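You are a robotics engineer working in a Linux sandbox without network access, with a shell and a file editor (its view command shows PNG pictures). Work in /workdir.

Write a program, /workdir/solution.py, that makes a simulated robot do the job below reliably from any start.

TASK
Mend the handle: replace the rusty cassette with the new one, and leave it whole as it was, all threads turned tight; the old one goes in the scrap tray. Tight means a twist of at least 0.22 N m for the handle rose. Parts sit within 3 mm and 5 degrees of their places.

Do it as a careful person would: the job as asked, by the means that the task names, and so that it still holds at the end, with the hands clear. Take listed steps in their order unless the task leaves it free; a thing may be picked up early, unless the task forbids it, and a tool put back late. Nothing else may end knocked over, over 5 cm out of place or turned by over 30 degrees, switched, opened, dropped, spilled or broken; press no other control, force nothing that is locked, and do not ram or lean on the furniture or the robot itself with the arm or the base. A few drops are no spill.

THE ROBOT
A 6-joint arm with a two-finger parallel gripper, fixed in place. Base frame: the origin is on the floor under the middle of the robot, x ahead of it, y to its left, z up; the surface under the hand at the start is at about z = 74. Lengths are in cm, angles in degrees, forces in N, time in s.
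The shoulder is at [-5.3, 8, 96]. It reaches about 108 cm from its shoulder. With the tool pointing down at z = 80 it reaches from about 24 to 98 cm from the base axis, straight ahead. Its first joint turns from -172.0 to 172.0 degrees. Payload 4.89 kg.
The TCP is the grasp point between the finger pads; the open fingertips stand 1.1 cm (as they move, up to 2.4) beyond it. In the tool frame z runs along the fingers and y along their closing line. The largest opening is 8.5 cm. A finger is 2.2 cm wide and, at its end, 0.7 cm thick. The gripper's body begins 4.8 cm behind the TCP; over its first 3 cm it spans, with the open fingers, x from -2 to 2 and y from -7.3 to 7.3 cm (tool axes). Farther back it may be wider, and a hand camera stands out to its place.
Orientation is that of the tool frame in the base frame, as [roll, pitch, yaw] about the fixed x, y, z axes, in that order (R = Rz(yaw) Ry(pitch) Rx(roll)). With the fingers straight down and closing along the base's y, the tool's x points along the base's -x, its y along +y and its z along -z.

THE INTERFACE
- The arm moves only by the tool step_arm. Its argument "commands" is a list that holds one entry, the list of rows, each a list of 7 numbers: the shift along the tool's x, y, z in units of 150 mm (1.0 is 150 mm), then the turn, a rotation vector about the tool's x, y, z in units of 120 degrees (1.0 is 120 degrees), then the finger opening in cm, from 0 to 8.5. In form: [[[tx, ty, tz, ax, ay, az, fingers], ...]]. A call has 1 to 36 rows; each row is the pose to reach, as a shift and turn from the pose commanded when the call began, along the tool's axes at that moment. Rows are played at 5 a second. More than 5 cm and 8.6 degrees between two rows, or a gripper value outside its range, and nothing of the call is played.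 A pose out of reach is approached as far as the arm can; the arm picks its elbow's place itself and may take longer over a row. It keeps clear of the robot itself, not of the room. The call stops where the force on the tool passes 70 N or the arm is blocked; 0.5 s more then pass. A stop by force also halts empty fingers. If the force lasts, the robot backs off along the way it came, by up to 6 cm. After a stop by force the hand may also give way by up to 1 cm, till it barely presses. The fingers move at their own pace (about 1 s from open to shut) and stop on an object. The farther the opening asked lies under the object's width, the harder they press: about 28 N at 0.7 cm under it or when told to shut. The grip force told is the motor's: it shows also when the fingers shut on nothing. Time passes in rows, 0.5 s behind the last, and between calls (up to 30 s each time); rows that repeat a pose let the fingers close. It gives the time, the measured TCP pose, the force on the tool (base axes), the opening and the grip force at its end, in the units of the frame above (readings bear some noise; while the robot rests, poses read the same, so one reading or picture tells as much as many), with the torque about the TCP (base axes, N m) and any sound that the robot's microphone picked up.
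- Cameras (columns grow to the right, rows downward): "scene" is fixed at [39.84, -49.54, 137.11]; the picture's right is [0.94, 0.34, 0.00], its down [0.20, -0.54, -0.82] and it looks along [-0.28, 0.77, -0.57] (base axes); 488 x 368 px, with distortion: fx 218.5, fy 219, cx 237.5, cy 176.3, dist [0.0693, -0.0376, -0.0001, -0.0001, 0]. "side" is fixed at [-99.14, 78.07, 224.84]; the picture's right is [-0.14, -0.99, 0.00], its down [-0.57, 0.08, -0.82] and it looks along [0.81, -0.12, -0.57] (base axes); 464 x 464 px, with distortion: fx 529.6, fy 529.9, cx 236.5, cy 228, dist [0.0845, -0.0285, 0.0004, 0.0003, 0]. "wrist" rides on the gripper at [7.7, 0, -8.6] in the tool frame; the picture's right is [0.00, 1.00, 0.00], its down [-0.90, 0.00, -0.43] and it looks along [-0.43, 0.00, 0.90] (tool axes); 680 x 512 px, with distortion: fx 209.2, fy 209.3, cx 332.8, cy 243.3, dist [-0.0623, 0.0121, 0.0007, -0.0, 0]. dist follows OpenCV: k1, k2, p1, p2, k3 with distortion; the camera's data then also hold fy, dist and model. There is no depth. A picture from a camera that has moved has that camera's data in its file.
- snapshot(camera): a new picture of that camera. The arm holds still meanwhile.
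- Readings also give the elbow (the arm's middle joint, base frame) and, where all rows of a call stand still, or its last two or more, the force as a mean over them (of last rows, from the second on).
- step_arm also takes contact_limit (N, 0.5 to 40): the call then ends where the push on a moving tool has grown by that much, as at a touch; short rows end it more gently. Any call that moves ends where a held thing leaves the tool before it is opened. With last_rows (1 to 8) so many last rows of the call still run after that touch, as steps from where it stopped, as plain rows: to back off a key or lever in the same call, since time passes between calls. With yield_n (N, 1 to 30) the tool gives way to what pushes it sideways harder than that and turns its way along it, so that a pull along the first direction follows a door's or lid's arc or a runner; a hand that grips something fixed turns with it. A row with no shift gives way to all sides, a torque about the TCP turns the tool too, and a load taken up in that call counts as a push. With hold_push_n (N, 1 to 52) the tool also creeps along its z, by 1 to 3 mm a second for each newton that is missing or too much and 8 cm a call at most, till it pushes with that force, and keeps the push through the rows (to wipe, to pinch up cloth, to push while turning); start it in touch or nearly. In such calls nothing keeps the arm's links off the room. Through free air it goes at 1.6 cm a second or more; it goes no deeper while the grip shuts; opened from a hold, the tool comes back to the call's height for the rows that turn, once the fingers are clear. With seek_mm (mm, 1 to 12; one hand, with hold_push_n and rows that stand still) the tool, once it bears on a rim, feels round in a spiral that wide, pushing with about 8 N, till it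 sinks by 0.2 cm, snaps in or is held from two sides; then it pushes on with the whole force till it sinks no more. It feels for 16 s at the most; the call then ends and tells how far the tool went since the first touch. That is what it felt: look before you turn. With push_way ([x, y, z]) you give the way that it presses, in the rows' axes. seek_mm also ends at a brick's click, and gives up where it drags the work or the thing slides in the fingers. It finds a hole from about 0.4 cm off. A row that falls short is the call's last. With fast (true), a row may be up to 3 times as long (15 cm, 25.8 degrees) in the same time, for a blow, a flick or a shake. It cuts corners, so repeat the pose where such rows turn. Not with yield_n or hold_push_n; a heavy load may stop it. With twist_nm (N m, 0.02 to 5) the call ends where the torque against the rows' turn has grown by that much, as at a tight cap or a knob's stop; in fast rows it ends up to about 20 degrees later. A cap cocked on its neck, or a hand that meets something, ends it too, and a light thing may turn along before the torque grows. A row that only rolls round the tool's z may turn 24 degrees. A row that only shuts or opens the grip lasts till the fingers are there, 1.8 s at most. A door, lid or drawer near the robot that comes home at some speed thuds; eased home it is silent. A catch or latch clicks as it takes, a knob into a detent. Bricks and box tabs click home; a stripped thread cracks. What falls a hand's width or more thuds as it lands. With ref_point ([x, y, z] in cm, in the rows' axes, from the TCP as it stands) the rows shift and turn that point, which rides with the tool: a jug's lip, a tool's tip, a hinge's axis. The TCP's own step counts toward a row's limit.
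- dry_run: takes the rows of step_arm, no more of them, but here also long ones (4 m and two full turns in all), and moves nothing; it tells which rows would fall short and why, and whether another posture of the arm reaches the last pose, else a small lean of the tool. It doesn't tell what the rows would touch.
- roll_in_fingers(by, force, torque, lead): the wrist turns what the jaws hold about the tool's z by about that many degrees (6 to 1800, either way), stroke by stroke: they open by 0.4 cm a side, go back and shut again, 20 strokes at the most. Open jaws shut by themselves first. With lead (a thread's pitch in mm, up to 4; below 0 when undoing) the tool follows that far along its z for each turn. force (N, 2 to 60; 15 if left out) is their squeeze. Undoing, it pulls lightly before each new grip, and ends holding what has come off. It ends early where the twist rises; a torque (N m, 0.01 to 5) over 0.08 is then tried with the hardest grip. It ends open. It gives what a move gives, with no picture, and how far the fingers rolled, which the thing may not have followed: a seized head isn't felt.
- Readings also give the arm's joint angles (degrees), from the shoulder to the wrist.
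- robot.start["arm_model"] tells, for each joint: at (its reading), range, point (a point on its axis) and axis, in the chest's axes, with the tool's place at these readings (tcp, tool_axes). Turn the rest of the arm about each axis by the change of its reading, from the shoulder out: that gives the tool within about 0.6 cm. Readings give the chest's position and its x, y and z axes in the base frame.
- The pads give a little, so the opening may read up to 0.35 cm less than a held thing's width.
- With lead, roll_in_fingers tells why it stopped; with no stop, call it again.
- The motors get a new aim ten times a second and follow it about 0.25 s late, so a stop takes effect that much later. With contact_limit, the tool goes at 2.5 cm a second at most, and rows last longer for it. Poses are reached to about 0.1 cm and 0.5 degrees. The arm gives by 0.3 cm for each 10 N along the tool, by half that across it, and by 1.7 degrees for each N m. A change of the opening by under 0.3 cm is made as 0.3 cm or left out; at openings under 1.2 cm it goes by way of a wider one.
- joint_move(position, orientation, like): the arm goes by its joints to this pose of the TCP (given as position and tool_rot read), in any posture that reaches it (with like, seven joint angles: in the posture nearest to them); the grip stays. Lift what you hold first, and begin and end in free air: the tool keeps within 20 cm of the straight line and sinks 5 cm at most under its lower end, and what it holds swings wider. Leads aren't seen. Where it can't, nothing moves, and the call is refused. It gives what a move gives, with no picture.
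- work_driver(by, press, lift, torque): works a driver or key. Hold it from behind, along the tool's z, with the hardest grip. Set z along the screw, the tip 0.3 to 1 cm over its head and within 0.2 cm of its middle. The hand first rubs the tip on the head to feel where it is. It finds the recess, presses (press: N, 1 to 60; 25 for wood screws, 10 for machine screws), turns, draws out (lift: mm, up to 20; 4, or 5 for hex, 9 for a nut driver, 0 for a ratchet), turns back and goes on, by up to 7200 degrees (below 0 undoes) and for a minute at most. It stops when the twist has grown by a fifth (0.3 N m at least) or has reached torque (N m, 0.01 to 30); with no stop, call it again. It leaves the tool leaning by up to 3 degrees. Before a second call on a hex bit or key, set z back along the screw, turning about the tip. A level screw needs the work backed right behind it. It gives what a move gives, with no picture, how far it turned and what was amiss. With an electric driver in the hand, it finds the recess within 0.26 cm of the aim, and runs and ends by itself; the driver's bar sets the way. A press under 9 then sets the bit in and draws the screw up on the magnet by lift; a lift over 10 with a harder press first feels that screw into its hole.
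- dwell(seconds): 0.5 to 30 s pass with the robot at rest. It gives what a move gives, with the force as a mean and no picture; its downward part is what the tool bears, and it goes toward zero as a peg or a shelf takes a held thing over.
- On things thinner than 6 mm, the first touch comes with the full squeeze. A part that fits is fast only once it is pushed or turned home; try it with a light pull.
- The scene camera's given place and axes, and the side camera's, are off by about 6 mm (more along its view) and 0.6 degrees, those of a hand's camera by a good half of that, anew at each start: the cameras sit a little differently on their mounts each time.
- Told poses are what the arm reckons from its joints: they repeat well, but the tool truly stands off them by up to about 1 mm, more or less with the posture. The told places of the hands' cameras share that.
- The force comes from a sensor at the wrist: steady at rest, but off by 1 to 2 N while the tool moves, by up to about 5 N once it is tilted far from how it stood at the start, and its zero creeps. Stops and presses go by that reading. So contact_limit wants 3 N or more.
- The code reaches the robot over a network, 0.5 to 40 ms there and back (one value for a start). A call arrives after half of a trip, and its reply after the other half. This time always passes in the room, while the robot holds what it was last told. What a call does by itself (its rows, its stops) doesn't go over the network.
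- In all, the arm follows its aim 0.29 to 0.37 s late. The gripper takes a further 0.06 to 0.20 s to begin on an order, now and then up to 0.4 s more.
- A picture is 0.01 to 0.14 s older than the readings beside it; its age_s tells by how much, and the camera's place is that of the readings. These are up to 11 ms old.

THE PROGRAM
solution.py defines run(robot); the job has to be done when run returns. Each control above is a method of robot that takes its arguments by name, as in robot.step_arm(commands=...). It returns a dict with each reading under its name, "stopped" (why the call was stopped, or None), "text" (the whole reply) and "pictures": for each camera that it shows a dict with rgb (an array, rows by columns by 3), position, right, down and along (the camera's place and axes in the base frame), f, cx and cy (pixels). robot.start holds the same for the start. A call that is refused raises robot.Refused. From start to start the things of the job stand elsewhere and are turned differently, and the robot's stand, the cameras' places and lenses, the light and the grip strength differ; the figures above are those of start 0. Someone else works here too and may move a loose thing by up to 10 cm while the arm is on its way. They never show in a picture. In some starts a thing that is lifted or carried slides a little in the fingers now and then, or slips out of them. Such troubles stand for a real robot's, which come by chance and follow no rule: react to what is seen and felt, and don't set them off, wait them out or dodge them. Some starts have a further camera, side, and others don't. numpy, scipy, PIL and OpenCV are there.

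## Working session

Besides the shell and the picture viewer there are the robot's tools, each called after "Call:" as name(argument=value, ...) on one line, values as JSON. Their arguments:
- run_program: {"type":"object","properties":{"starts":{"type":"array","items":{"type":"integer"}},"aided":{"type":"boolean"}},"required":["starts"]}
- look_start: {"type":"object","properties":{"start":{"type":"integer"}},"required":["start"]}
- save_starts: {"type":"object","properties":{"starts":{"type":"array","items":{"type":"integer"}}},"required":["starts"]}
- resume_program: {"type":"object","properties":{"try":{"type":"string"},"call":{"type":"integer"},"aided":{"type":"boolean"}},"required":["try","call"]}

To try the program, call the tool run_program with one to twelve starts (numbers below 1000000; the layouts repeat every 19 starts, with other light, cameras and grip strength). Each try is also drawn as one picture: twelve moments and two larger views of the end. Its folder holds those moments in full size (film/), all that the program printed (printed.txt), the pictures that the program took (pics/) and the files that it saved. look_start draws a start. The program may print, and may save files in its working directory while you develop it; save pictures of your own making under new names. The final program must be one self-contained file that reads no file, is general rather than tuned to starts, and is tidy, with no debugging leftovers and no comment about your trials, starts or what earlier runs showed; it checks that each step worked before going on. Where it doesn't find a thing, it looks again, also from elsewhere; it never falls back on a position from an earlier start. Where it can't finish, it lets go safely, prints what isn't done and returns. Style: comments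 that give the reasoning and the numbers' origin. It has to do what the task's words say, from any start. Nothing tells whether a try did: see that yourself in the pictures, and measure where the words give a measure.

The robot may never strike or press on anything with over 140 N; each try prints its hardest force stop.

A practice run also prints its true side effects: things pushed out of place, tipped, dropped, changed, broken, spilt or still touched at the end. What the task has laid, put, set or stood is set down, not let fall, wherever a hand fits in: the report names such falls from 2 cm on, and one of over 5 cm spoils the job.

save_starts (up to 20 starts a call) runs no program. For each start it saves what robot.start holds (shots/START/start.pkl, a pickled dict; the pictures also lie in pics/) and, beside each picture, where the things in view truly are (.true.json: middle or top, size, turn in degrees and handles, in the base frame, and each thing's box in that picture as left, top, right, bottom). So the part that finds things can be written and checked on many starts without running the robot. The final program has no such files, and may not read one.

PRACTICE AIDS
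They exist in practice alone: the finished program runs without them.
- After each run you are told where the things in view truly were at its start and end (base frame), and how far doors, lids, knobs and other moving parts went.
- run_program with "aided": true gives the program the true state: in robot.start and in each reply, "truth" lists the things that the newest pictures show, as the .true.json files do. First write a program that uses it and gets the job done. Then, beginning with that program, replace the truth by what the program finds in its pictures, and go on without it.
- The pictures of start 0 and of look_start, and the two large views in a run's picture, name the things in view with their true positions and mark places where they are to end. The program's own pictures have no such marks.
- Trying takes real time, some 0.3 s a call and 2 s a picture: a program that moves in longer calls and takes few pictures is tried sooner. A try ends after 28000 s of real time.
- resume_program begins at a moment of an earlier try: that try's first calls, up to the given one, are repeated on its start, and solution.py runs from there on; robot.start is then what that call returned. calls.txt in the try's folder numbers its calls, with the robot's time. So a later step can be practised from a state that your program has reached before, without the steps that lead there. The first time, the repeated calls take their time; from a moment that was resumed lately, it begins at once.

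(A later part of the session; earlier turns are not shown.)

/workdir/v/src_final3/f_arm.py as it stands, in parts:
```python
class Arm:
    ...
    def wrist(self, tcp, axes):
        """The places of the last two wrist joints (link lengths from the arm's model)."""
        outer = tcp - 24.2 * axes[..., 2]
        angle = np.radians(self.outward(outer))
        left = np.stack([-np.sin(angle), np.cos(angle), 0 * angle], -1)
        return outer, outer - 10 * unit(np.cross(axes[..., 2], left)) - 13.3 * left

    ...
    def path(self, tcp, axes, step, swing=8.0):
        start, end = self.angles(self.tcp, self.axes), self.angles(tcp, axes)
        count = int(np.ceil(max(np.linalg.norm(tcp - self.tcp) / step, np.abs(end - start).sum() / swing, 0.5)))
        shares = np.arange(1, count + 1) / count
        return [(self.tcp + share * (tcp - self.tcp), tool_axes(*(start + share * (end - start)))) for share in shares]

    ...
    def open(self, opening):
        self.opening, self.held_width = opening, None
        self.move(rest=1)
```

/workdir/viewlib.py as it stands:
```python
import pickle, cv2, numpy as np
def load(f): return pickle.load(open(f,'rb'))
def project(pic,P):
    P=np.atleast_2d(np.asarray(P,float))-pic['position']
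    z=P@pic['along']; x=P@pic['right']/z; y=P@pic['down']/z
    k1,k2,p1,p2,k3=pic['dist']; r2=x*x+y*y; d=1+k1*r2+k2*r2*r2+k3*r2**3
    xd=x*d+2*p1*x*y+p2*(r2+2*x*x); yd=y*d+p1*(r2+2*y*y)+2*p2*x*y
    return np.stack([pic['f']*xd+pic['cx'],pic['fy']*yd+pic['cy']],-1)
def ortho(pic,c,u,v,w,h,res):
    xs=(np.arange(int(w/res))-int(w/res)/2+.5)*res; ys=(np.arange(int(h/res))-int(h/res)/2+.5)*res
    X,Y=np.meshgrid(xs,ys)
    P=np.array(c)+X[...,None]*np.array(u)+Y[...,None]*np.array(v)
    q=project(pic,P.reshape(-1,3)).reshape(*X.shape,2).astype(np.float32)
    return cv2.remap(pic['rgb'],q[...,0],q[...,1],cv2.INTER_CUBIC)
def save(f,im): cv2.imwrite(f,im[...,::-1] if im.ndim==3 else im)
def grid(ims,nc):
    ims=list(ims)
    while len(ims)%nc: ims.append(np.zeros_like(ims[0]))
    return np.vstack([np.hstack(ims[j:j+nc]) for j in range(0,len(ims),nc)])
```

Call:
run_program(starts=[506,507,508,509,510,511,512])

```text
start 506: the program ran to its end; ended at 539 s after 242 calls; force stops 0; side effects: none; picture: runs/071_start506/film.png
truly, at the start (base frame, cm): cassette middle [12.4, 69.2, 74.4], turned 120.0 degrees; nylon bush middle [16.3, 82.7, 80.2], turned -45.0 degrees; handle rose middle [16.3, 82.7, 79.3], turned -45.0 degrees; door lever middle [20.3, 78.6, 83.0], turned -45.0 degrees; lev scrap top [40.5, 60.9, 74.4], turned -99.0 degrees
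truly, at the end (base frame, cm): cassette middle [16.3, 82.8, 79.2], turned 44.0 degrees; nylon bush middle [16.2, 82.8, 80.2], turned -55.0 degrees; handle rose middle [16.3, 82.7, 79.3], turned -79.0 degrees; door lever middle [20.3, 78.6, 83.0], turned -45.0 degrees; rusty cassette middle [40.6, 61.1, 74.8], turned 1.0 degrees; lev scrap top [40.5, 60.9, 74.4], turned -99.0 degrees; scrap tray middle [40.5, 60.9, 75.5], turned -99.0 degrees; leaflet middle [40.1, 96.1, 87.3], turned -39.0 degrees; lever rest middle [3.2, 108.5, 76.1], turned -45.0 degrees
Done: take off the lever
Done: unscrew the rose
Done: take off the bush
Done: put the rusty cassette in the scrap tray
Done: fit the new cassette
Done: put back the bush
Done: screw the rose tight
Done: push the lever home

start 507: the program ran to its end; ended at 534 s after 238 calls; force stops 0; side effects: none; picture: runs/071_start507/film.png
truly, at the start (base frame, cm): cassette middle [32.2, 61.3, 74.4], turned -87.0 degrees; nylon bush middle [19.8, 86.3, 80.2], turned -45.0 degrees; handle rose middle [19.8, 86.3, 79.3], turned -45.0 degrees; door lever middle [23.9, 82.2, 83.0], turned -45.0 degrees; lev scrap top [42.8, 68.4, 74.4], turned 0.0 degrees
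truly, at the end (base frame, cm): cassette middle [19.8, 86.3, 79.2], turned -135.0 degrees; nylon bush middle [19.7, 86.3, 80.2], turned -56.0 degrees; handle rose middle [19.8, 86.3, 79.3], turned -71.0 degrees; door lever middle [23.9, 82.2, 83.0], turned -45.0 degrees; rusty cassette middle [42.6, 68.5, 74.8], turned 20.0 degrees; lev scrap top [42.8, 68.4, 74.4], turned 0.0 degrees; scrap tray middle [42.8, 68.4, 75.5], turned 0.0 degrees; lever rest middle [6.7, 112.1, 76.1], turned -45.0 degrees; leaflet middle [44.5, 101.8, 87.3], turned -53.0 degrees
Done: take off the lever
Done: unscrew the rose
Done: take off the bush
Done: put the rusty cassette in the scrap tray
Done: fit the new cassette
Done: put back the bush
Done: screw the rose tight
Done: push the lever home

start 508: the program ran to its end; ended at 542 s after 239 calls; force stops 0; side effects: none; picture: runs/071_start508/film.png
truly, at the start (base frame, cm): cassette middle [28.1, 58.3, 74.4], turned 74.0 degrees; nylon bush middle [19.8, 79.2, 80.2], turned -45.0 degrees; handle rose middle [19.8, 79.2, 79.3], turned -45.0 degrees; door lever middle [23.9, 75.1, 83.0], turned -45.0 degrees; lev scrap top [39.3, 54.4, 74.4], turned -119.0 degrees; scrap tray middle [39.3, 54.4, 75.5], turned -119.0 degrees
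truly, at the end (base frame, cm): cassette middle [19.8, 79.2, 79.2], turned 45.0 degrees; nylon bush middle [19.8, 79.2, 80.2], turned -32.0 degrees; handle rose middle [19.8, 79.2, 79.3], turned -69.0 degrees; door lever middle [23.9, 75.1, 83.0], turned -45.0 degrees; rusty cassette middle [39.5, 54.5, 74.8], turned -22.0 degrees; lev scrap top [39.3, 54.4, 74.4], turned -119.0 degrees; scrap tray middle [39.3, 54.4, 75.5], turned -119.0 degrees; lever rest middle [6.7, 105.0, 76.1], turned -45.0 degrees
Done: take off the lever
Done: unscrew the rose
Done: take off the bush
Done: put the rusty cassette in the scrap tray
Done: fit the new cassette
Done: put back the bush
Done: screw the rose tight
Done: push the lever home

start 509: the program ran to its end; ended at 637 s after 288 calls; force stops 0; side effects: none; picture: runs/071_start509/film.png
truly, at the start (base frame, cm): cassette middle [49.3, 62.1, 74.4], turned 126.0 degrees; handle rose middle [30.4, 75.7, 79.3], turned -45.0 degrees; door lever middle [34.5, 71.6, 83.0], turned -45.0 degrees; lev scrap top [59.4, 51.6, 74.4], turned -45.0 degrees
truly, at the end (base frame, cm): cassette middle [30.4, 75.7, 79.2], turned 45.0 degrees; nylon bush middle [30.4, 75.7, 80.2], turned -54.0 degrees; handle rose middle [30.4, 75.7, 79.3], turned -73.0 degrees; door lever middle [34.6, 71.6, 83.0], turned -44.0 degrees; rusty cassette middle [59.1, 51.5, 74.8], turned -100.0 degrees; lev scrap top [59.4, 51.6, 74.4], turned -45.0 degrees; leaflet middle [46.0, 97.4, 87.3], turned -44.0 degrees; scrap tray middle [59.4, 51.6, 75.5], turned -45.0 degrees; lever rest middle [17.3, 101.5, 76.1], turned -45.0 degrees
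Done: take off the lever
Done: unscrew the rose
Done: take off the bush
Done: put the rusty cassette in the scrap tray
Done: fit the new cassette
Done: put back the bush
Done: screw the rose tight
Done: push the lever home

start 510: the program ran to its end; ended at 568 s after 243 calls; force stops 0; side effects: none; picture: runs/071_start510/film.png
truly, at the start (base frame, cm): cassette middle [27.8, 57.5, 74.4], turned 118.0 degrees; handle rose middle [12.7, 79.2, 79.3], turned -45.0 degrees; door lever middle [16.8, 75.1, 83.0], turned -45.0 degrees; lev scrap top [41.7, 55.2, 74.4], turned -45.0 degrees; scrap tray middle [41.7, 55.2, 75.5], turned -45.0 degrees
truly, at the end (base frame, cm): cassette middle [12.7, 79.2, 79.2], turned 45.0 degrees; nylon bush middle [12.7, 79.3, 80.2], turned -64.0 degrees; handle rose middle [12.7, 79.2, 79.3], turned 5.0 degrees; door lever middle [16.8, 75.1, 83.0], turned -45.0 degrees; rusty cassette middle [41.5, 55.1, 74.8], turned 20.0 degrees; lev scrap top [41.7, 55.2, 74.4], turned -45.0 degrees; scrap tray middle [41.7, 55.2, 75.5], turned -45.0 degrees; lever rest middle [-0.4, 105.0, 76.1], turned -45.0 degrees
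Done: take off the lever
Done: unscrew the rose
Done: take off the bush
Done: put the rusty cassette in the scrap tray
Done: fit the new cassette
Done: put back the bush
Done: screw the rose tight
Done: push the lever home

start 511: the program ran to its end; ended at 529 s after 239 calls; force stops 0; side effects: none; picture: runs/071_start511/film.png
truly, at the start (base frame, cm): cassette middle [3.0, 55.6, 74.4], turned 33.0 degrees; nylon bush middle [9.2, 75.7, 80.2], turned -45.0 degrees; handle rose middle [9.2, 75.7, 79.3], turned -45.0 degrees; door lever middle [13.3, 71.6, 83.0], turned -45.0 degrees; lev scrap top [38.2, 51.6, 74.4], turned -45.0 degrees; scrap tray middle [38.2, 51.6, 75.5], turned -45.0 degrees
truly, at the end (base frame, cm): nylon bush middle [9.1, 75.7, 80.2], turned -56.0 degrees; handle rose middle [9.2, 75.7, 79.3], turned -82.0 degrees; door lever middle [13.3, 71.6, 83.0], turned -45.0 degrees; rusty cassette middle [37.9, 51.5, 74.8], turned 20.0 degrees; lev scrap top [38.2, 51.6, 74.4], turned -45.0 degrees; scrap tray middle [38.2, 51.6, 75.5], turned -45.0 degrees; lever rest middle [-3.9, 101.5, 76.1], turned -45.0 degrees; leaflet middle [39.0, 85.5, 87.3], turned -57.0 degrees
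Done: take off the lever
Done: unscrew the rose
Done: take off the bush
Done: put the rusty cassette in the scrap tray
Done: fit the new cassette
Done: put back the bush
Done: screw the rose tight
Done: push the lever home

start 512: the program ran to its end; ended at 548 s after 246 calls; force stops 0; side effects: none; picture: runs/071_start512/film.png
truly, at the start (base frame, cm): cassette middle [73.3, 39.5, 74.4], turned -78.0 degrees; handle rose middle [65.0, 47.0, 79.3], turned -90.0 degrees; door lever middle [65.0, 41.2, 83.0], turned -90.0 degrees; lev scrap top [65.3, 24.0, 74.4], turned -23.0 degrees
truly, at the end (base frame, cm): cassette middle [65.0, 47.0, 79.2], turned 0.0 degrees; nylon bush middle [65.0, 47.0, 80.2], turned -79.0 degrees; handle rose middle [65.0, 47.0, 79.3], turned -123.0 degrees; door lever middle [65.0, 41.2, 83.0], turned -90.0 degrees; rusty cassette middle [65.5, 24.1, 74.8], turned 0.0 degrees; lev scrap top [65.3, 24.0, 74.4], turned -23.0 degrees; scrap tray middle [65.3, 24.0, 75.5], turned -23.0 degrees; leaflet middle [88.9, 43.9, 87.3], turned -92.0 degrees; lever rest middle [74.0, 74.5, 76.1], turned -90.0 degrees
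Done: take off the lever
Done: unscrew the rose
Done: take off the bush
Done: put the rusty cassette in the scrap tray
Done: fit the new cassette
Done: put back the bush
Done: screw the rose tight
Done: push the lever home
```

```bash
cd /workdir && for r in 071_start508 071_start509 065_start504; do echo $r; awk '{ if ($4!="step_arm") printf "%s:%s@%d ", substr($4,1,4), $1, $2 }' runs/$r/calls.txt; echo; done; python - <<'E'
from dev import *
from PIL import Image
ims=[]
for r,a,b in (('071_start509',11,35),):
    for f in sorted(glob.glob(f'runs/{r}/pics/*wrist.png'))[a:b]:
        t=cv2.resize(np.array(Image.open(f).convert('RGB'))[60:400,110:560],(270,204),interpolation=cv2.INTER_AREA).copy(); cv2.putText(t,os.path.basename(f)[:3],(4,16),0,.55,(255,255,0),2); ims.append(t)
save('v/x.png',grid(ims,6))
E
```

```text
071_start508
snap:2@4 snap:4@7 snap:6@9 snap:8@19 snap:10@20 snap:12@23 snap:14@26 snap:16@29 snap:18@33 snap:20@34 snap:44@94 snap:46@97 snap:48@100 snap:95@187 snap:112@212 snap:122@241 snap:131@253 snap:133@254 snap:135@256 snap:138@259 snap:162@309 snap:185@349 roll:205@455 roll:206@478 snap:216@492 snap:218@495 snap:220@498 
071_start509
snap:2@4 snap:4@7 snap:6@10 snap:8@21 snap:10@23 snap:12@25 snap:14@29 snap:16@32 snap:18@35 snap:20@37 snap:29@65 snap:31@68 snap:33@71 snap:35@73 snap:37@75 snap:39@83 snap:41@86 snap:43@88 snap:45@91 snap:47@98 snap:49@101 snap:51@103 snap:53@106 snap:57@117 snap:59@120 snap:61@123 snap:63@125 snap:65@127 snap:67@136 snap:69@139 snap:71@141 snap:73@144 snap:91@185 snap:93@188 snap:95@191 snap:142@274 snap:159@300 snap:171@335 snap:180@347 snap:182@348 snap:184@350 snap:187@353 snap:211@405 snap:234@444 roll:254@549 roll:255@573 snap:265@586 snap:267@589 snap:269@593 
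065_start504
snap:2@2 snap:4@5 snap:6@8 snap:8@14 snap:10@15 snap:12@18 snap:14@22 snap:16@25 snap:18@28 snap:20@29 snap:44@87 snap:46@90 snap:48@93 snap:95@179 snap:112@206 snap:123@239 snap:132@250 snap:134@252 snap:136@254 snap:139@256 snap:163@309 snap:182@342 snap:184@345 snap:186@348 snap:202@388 snap:204@391 snap:206@394 snap:230@443 roll:250@549 roll:251@573 snap:261@587 snap:263@590 snap:265@593 
```

View /workdir/v/x.png

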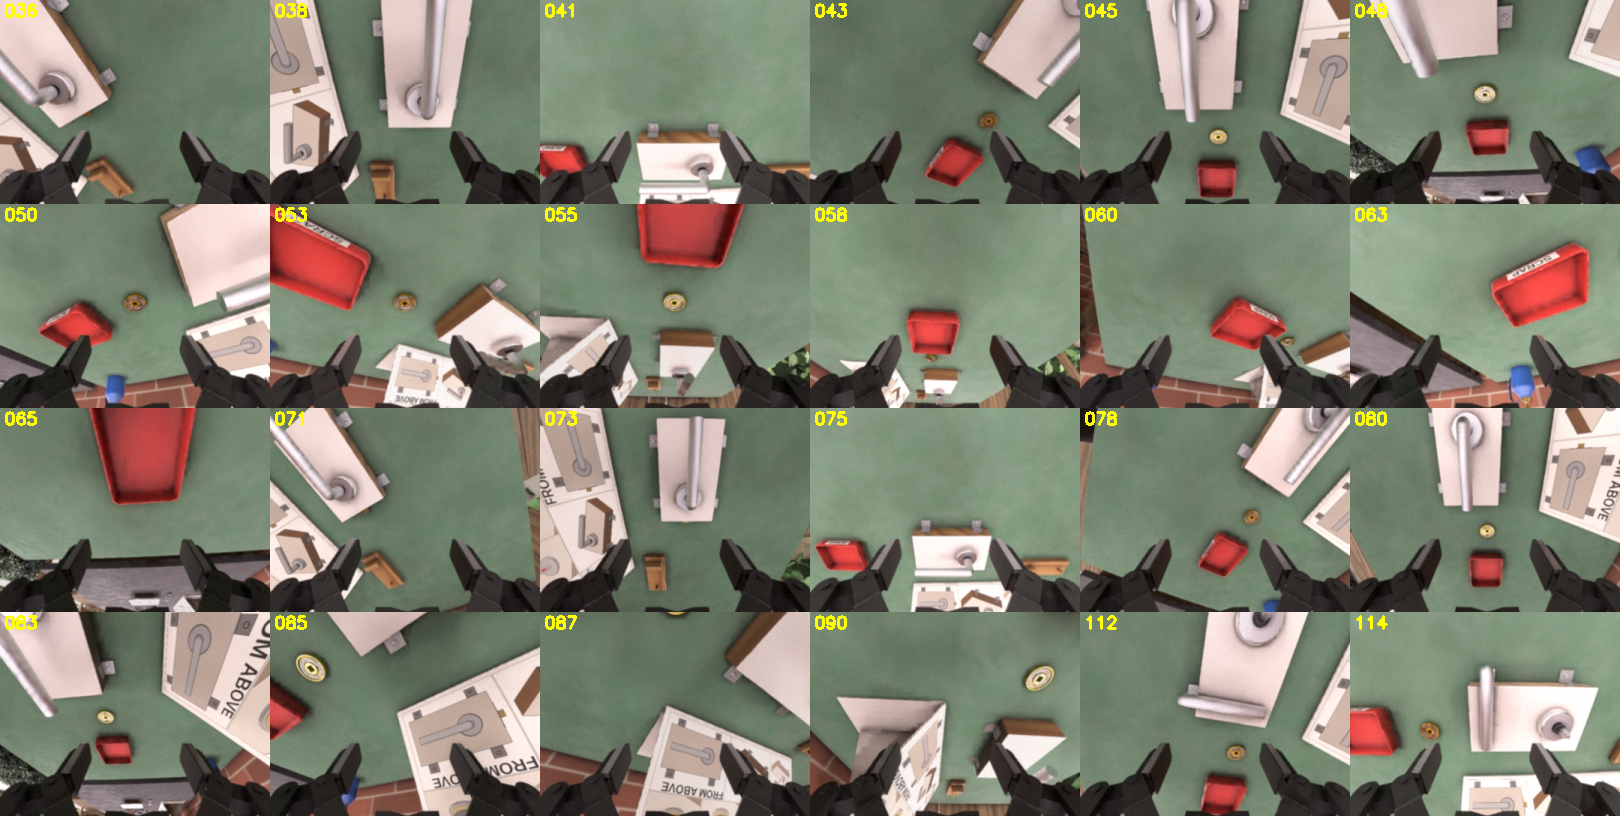

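```bash
cd /workdir && ./build.sh src/z_debug.py; python - <<'E'
from dev import *
from PIL import Image
ims=[]
for r,a,b in (('065_start504',20,29),):
    for f in sorted(glob.glob(f'runs/{r}/pics/*wrist.png'))[a:b]:
        t=cv2.resize(np.array(Image.open(f).convert('RGB'))[60:400,110:560],(360,272),interpolation=cv2.INTER_AREA).copy(); cv2.putText(t,os.path.basename(f)[:3],(4,16),0,.55,(255,255,0),2); ims.append(t)
save('v/x.png',grid(ims,5))
E
```

```text
(no output)
```

View /workdir/v/x.png

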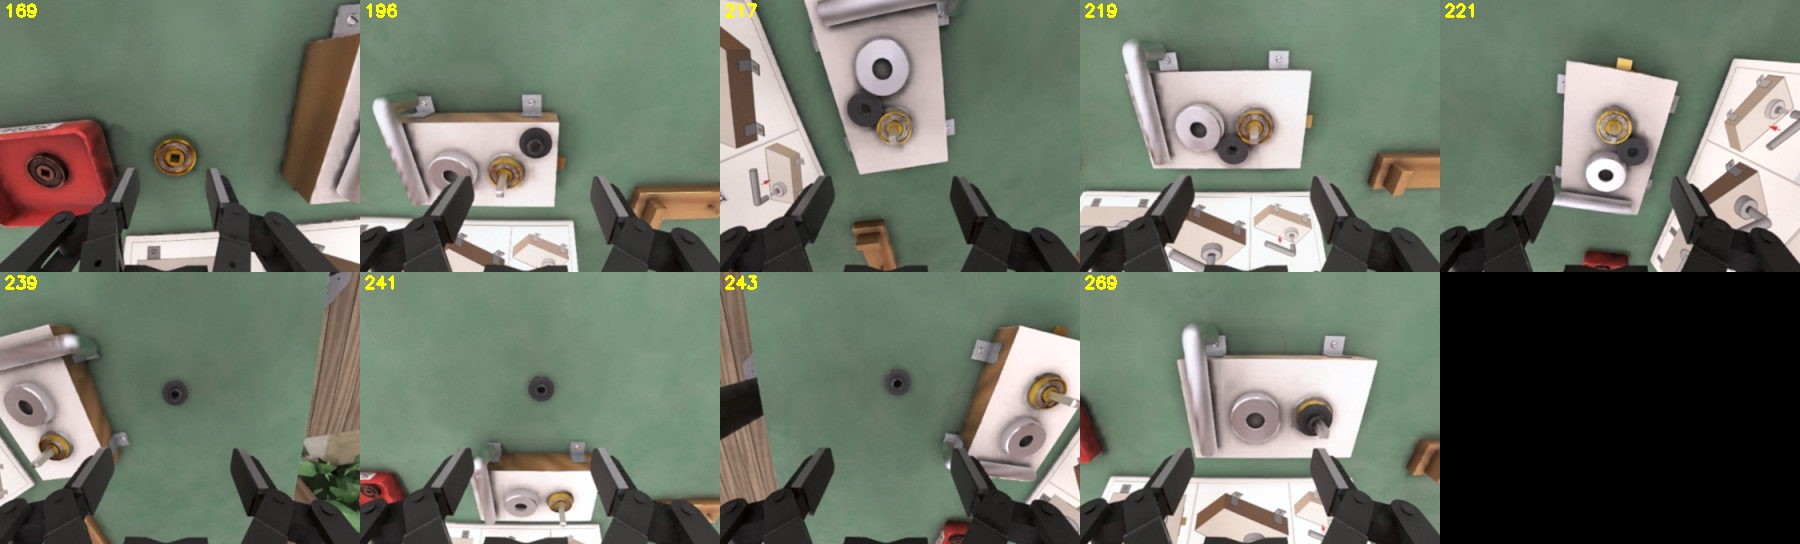

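Call:
run_program(starts=[509,504], aided=true)

```text
start 509: the program ran to its end; ended at 735 s after 338 calls; force stops 0; side effects: none; picture: runs/072_start509/film.png
truly, at the start (base frame, cm): cassette middle [49.3, 62.1, 74.4], turned 126.0 degrees; handle rose middle [30.4, 75.7, 79.3], turned -45.0 degrees; door lever middle [34.5, 71.6, 83.0], turned -45.0 degrees; lev scrap top [59.4, 51.6, 74.4], turned -45.0 degrees
truly, at the end (base frame, cm): cassette middle [30.4, 75.7, 79.2], turned 45.0 degrees; nylon bush middle [30.4, 75.7, 80.2], turned -65.0 degrees; handle rose middle [30.4, 75.7, 79.3], turned -72.0 degrees; door lever middle [34.5, 71.6, 83.0], turned -45.0 degrees; rusty cassette middle [59.1, 51.5, 74.8], turned -91.0 degrees; lev scrap top [59.4, 51.6, 74.4], turned -45.0 degrees; leaflet middle [46.0, 97.4, 87.3], turned -44.0 degrees; scrap tray middle [59.4, 51.6, 75.5], turned -45.0 degrees; lever rest middle [17.3, 101.5, 76.1], turned -45.0 degrees
   [481s] STOP stopped in row 10: the torque grew by the amount asked; the commanded pose is now the measured one {'twist_nm': 0.1} [1.3, -0.8, -0.2]
   [485s] STOP stopped in row 11: the torque grew by the amount asked; the commanded pose is now the measured one {'twist_nm': 0.1} [1.5, -0.1, -0.1]
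   [718s] STOP stopped in row 8: the torque grew by the amount asked; the commanded pose is now the measured one {'twist_nm': 0.1} [0.1, -0.2, 0.1]
   [721s] STOP stopped in row 8: the torque grew by the amount asked; the commanded pose is now the measured one {'twist_nm': 0.1} [0.3, -0.3, -0.5]
CHECK ok

start 504: the program ran to its end; ended at 552 s after 241 calls; force stops 0; side effects: none; picture: runs/072_start504/film.png
truly, at the start (base frame, cm): cassette middle [53.4, 63.6, 74.4], turned 33.0 degrees; nylon bush middle [33.9, 79.2, 80.2], turned -45.0 degrees; handle rose middle [33.9, 79.2, 79.3], turned -45.0 degrees; door lever middle [38.0, 75.1, 83.0], turned -45.0 degrees; lev scrap top [62.9, 55.2, 74.4], turned -45.0 degrees
truly, at the end (base frame, cm): nylon bush middle [34.0, 79.2, 80.2], turned -45.0 degrees; handle rose middle [33.9, 79.2, 79.3], turned 44.0 degrees; door lever middle [38.0, 75.1, 83.0], turned -45.0 degrees; rusty cassette middle [63.1, 55.2, 74.8], turned 20.0 degrees; lev scrap top [62.9, 55.2, 74.4], turned -45.0 degrees; leaflet middle [58.1, 87.8, 87.3], turned -45.0 degrees; scrap tray middle [62.9, 55.2, 75.5], turned -45.0 degrees; lever rest middle [20.9, 105.0, 76.1], turned -45.0 degrees
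   [293s] STOP stopped in row 10: the torque grew by the amount asked; the commanded pose is now the measured one {'twist_nm': 0.1} [0.1, 0.2, -0.2]
   [297s] STOP stopped in row 11: the torque grew by the amount asked; the commanded pose is now the measured one {'twist_nm': 0.1} [-1.2, 0.3, -0.6]
   [536s] STOP stopped in row 8: the torque grew by the amount asked; the commanded pose is now the measured one {'twist_nm': 0.1} [0.1, -0.8, -0.8]
   [539s] STOP stopped in row 8: the torque grew by the amount asked; the commanded pose is now the measured one {'twist_nm': 0.1} [-0.3, 0.1, -0.2]
CHECK ok
```

```bash
cd /workdir && grep -v STOP runs/072_start509/log.txt | cut -c1-150; ls runs/072_start509/*.pkl | tr '\n' ' '; grep -h "find new cassette r 38" runs/0[3-7]*/log.txt | sed 's/.*score \([0-9.-]*\).*/\1/' | sort -n | tr '\n' ' '
```

```text
  [48s #10] touch +0.16 [0.0, 0.3, -0.2]
  [50s #10] door [30.33 75.68 78.38] 314.9 mount [-0.13  0.09  0.12 -0.29 -0.11 -0.01] [-0.07 -0.02 -0.02]
  [50s #10] find scrap tray r 38 [37.55  3.44 -4.4 ] tilt 0 score 0.69 err [-0.03 -0.12 -0.02] tilt 0/0 8s
  [50s #10] find new cassette r 38 [22.96  3.77 -4.04] tilt 4 score 0.35 err [-0.06 -0.06 -0.06] tilt 4/0 8s
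  [78s #15] find new cassette r 38 [22.9   3.75 -3.86] tilt 7 score 0.42 err [-0.11 -0.08  0.12] tilt 7/0 7s
  [95s #19] find new cassette r 4 [22.94  3.81 -4.01] tilt 4 score 0.42 err [-0.08 -0.02 -0.03] tilt 4/0 5s
  [110s #23] find new cassette r 4 [46.27  3.8  -3.59] tilt 18 score -0.24 err [23.25 -0.03  0.39] tilt 18/0 4s
  [131s #28] find new cassette r 38 [15.21 17.16 -2.63] tilt 94 score 0.05 err [-7.8  13.33  1.35] tilt 94/0 6s
  [147s #32] find new cassette r 4 [15.61 18.48 -3.7 ] tilt 11 score 0.07 err [-7.4  14.65  0.28] tilt 11/0 5s
Done: take off the lever
Done: unscrew the rose
Done: take off the bush
Done: put the rusty cassette in the scrap tray
  [356s #41] confirm new cassette False [21.47  2.66 -4.  ] -0.22 err [-0.77  3.99 -0.02] tilt 0/0
  [365s #44] find new cassette r 18 [22.18 -1.43 -3.72] tilt 6 score 0.50 err [-0.06 -0.09  0.26] tilt 6/0 4s
  [379s #48] find new cassette r 4 [22.23 -1.39 -4.05] tilt 3 score 0.42 err [-0.01 -0.06 -0.07] tilt 3/0 4s
  [394s #52] find new cassette r 4 [-0.43  1.38  2.48] tilt 76 score 0.17 err [-22.67   2.72   6.46] tilt 76/0 4s
  [414s #57] find new cassette r 38 [36.89  3.12 -3.  ] tilt 0 score 0.18 err [14.65  4.45  0.98] tilt 0/0 6s
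  [430s #61] find new cassette r 4 [37.43  3.25 -3.61] tilt 0 score 0.22 err [15.19  4.58  0.37] tilt 0/0 3s
  [444s #65] find new cassette r 4 [ 1.02 -0.84  1.53] tilt 40 score 0.05 err [-21.22   0.49   5.51] tilt 40/0 4s
   yaw err -0.3
  [500s #66] touch -0.01 [0.0, 0.5, -0.2]
Done: fit the new cassette
  [535s #67] touch -0.02 [0.1, 0.0, 0.4]
Done: put back the bush
  [576s #68] touch -0.04 [0.2, 0.2, 0.1]
  [682s #68] touch -0.04 [0.4, -0.1, -0.3]
Done: screw the rose tight
Done: push the lever home
CHECK ok
runs/072_start509/d010_find_new_cassette.pkl runs/072_start509/d023_find_new_cassette.pkl runs/072_start509/d028_find_new_cassette.pkl runs/072_start509/d032_find_new_cassette.pkl runs/072_start509/d035_confirm_lever.pkl runs/072_start509/d041_confirm_new_cassette.pkl runs/072_start509/d044_find_new_cassette.pkl runs/072_start509/d048_find_new_cassette.pkl runs/072_start509/d052_find_new_cassette.pkl runs/072_start509/d057_find_new_cassette.pkl runs/072_start509/d061_find_new_cassette.pkl runs/072_start509/d065_find_new_cassette.pkl runs/072_start509/d066_yaw_new_cassette.pkl runs/072_start509/d071_confirm_lever.pkl 0.05 0.18 0.35 0.38 0.42 0.43 0.44 0.44 0.45 0.45 0.46 0.46 0.46 0.46 0.46 0.46 0.47 0.47 0.47 0.47 0.47 0.49 0.50 0.50 0.51 0.51 0.51 0.51 0.51 0.51 0.52 0.52 0.52 0.52 0.53 0.53 0.53 0.53 0.54 0.54 0.55 0.55 0.55 0.55 0.56 0.56 0.57 0.57 0.57 0.57 0.58 0.58 0.58 0.59 0.60 0.61 0.61 0.62 0.62 0.63 0.64 0.64 0.65 0.67 0.71 
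```

```bash
cd /workdir && ./build.sh && cmp solution.py v/solution_final3.py && wc -l solution.py && ls src && cat build.sh
```

```text
1478 solution.py
a_base.py
aided.py
aided2.py
b_view.py
c_door.py
d_shapes.py
e_bench.py
f_arm.py
g_eye.py
h_job.py
motion.py
t_lift.py
x_env.py
y_b.py
y_blind.py
y_drops.py
y_peek.py
y_play.py
y_square.py
y_stop.py
y_text.py
y_toss.py
y_wedge.py
z_debug.py
#!/bin/sh
# build.sh [extra practice files]: concatenates the modules into solution.py
cd /workdir; cat src/[a-h]_*.py "$@" > solution.py; python -c "import solution"
```

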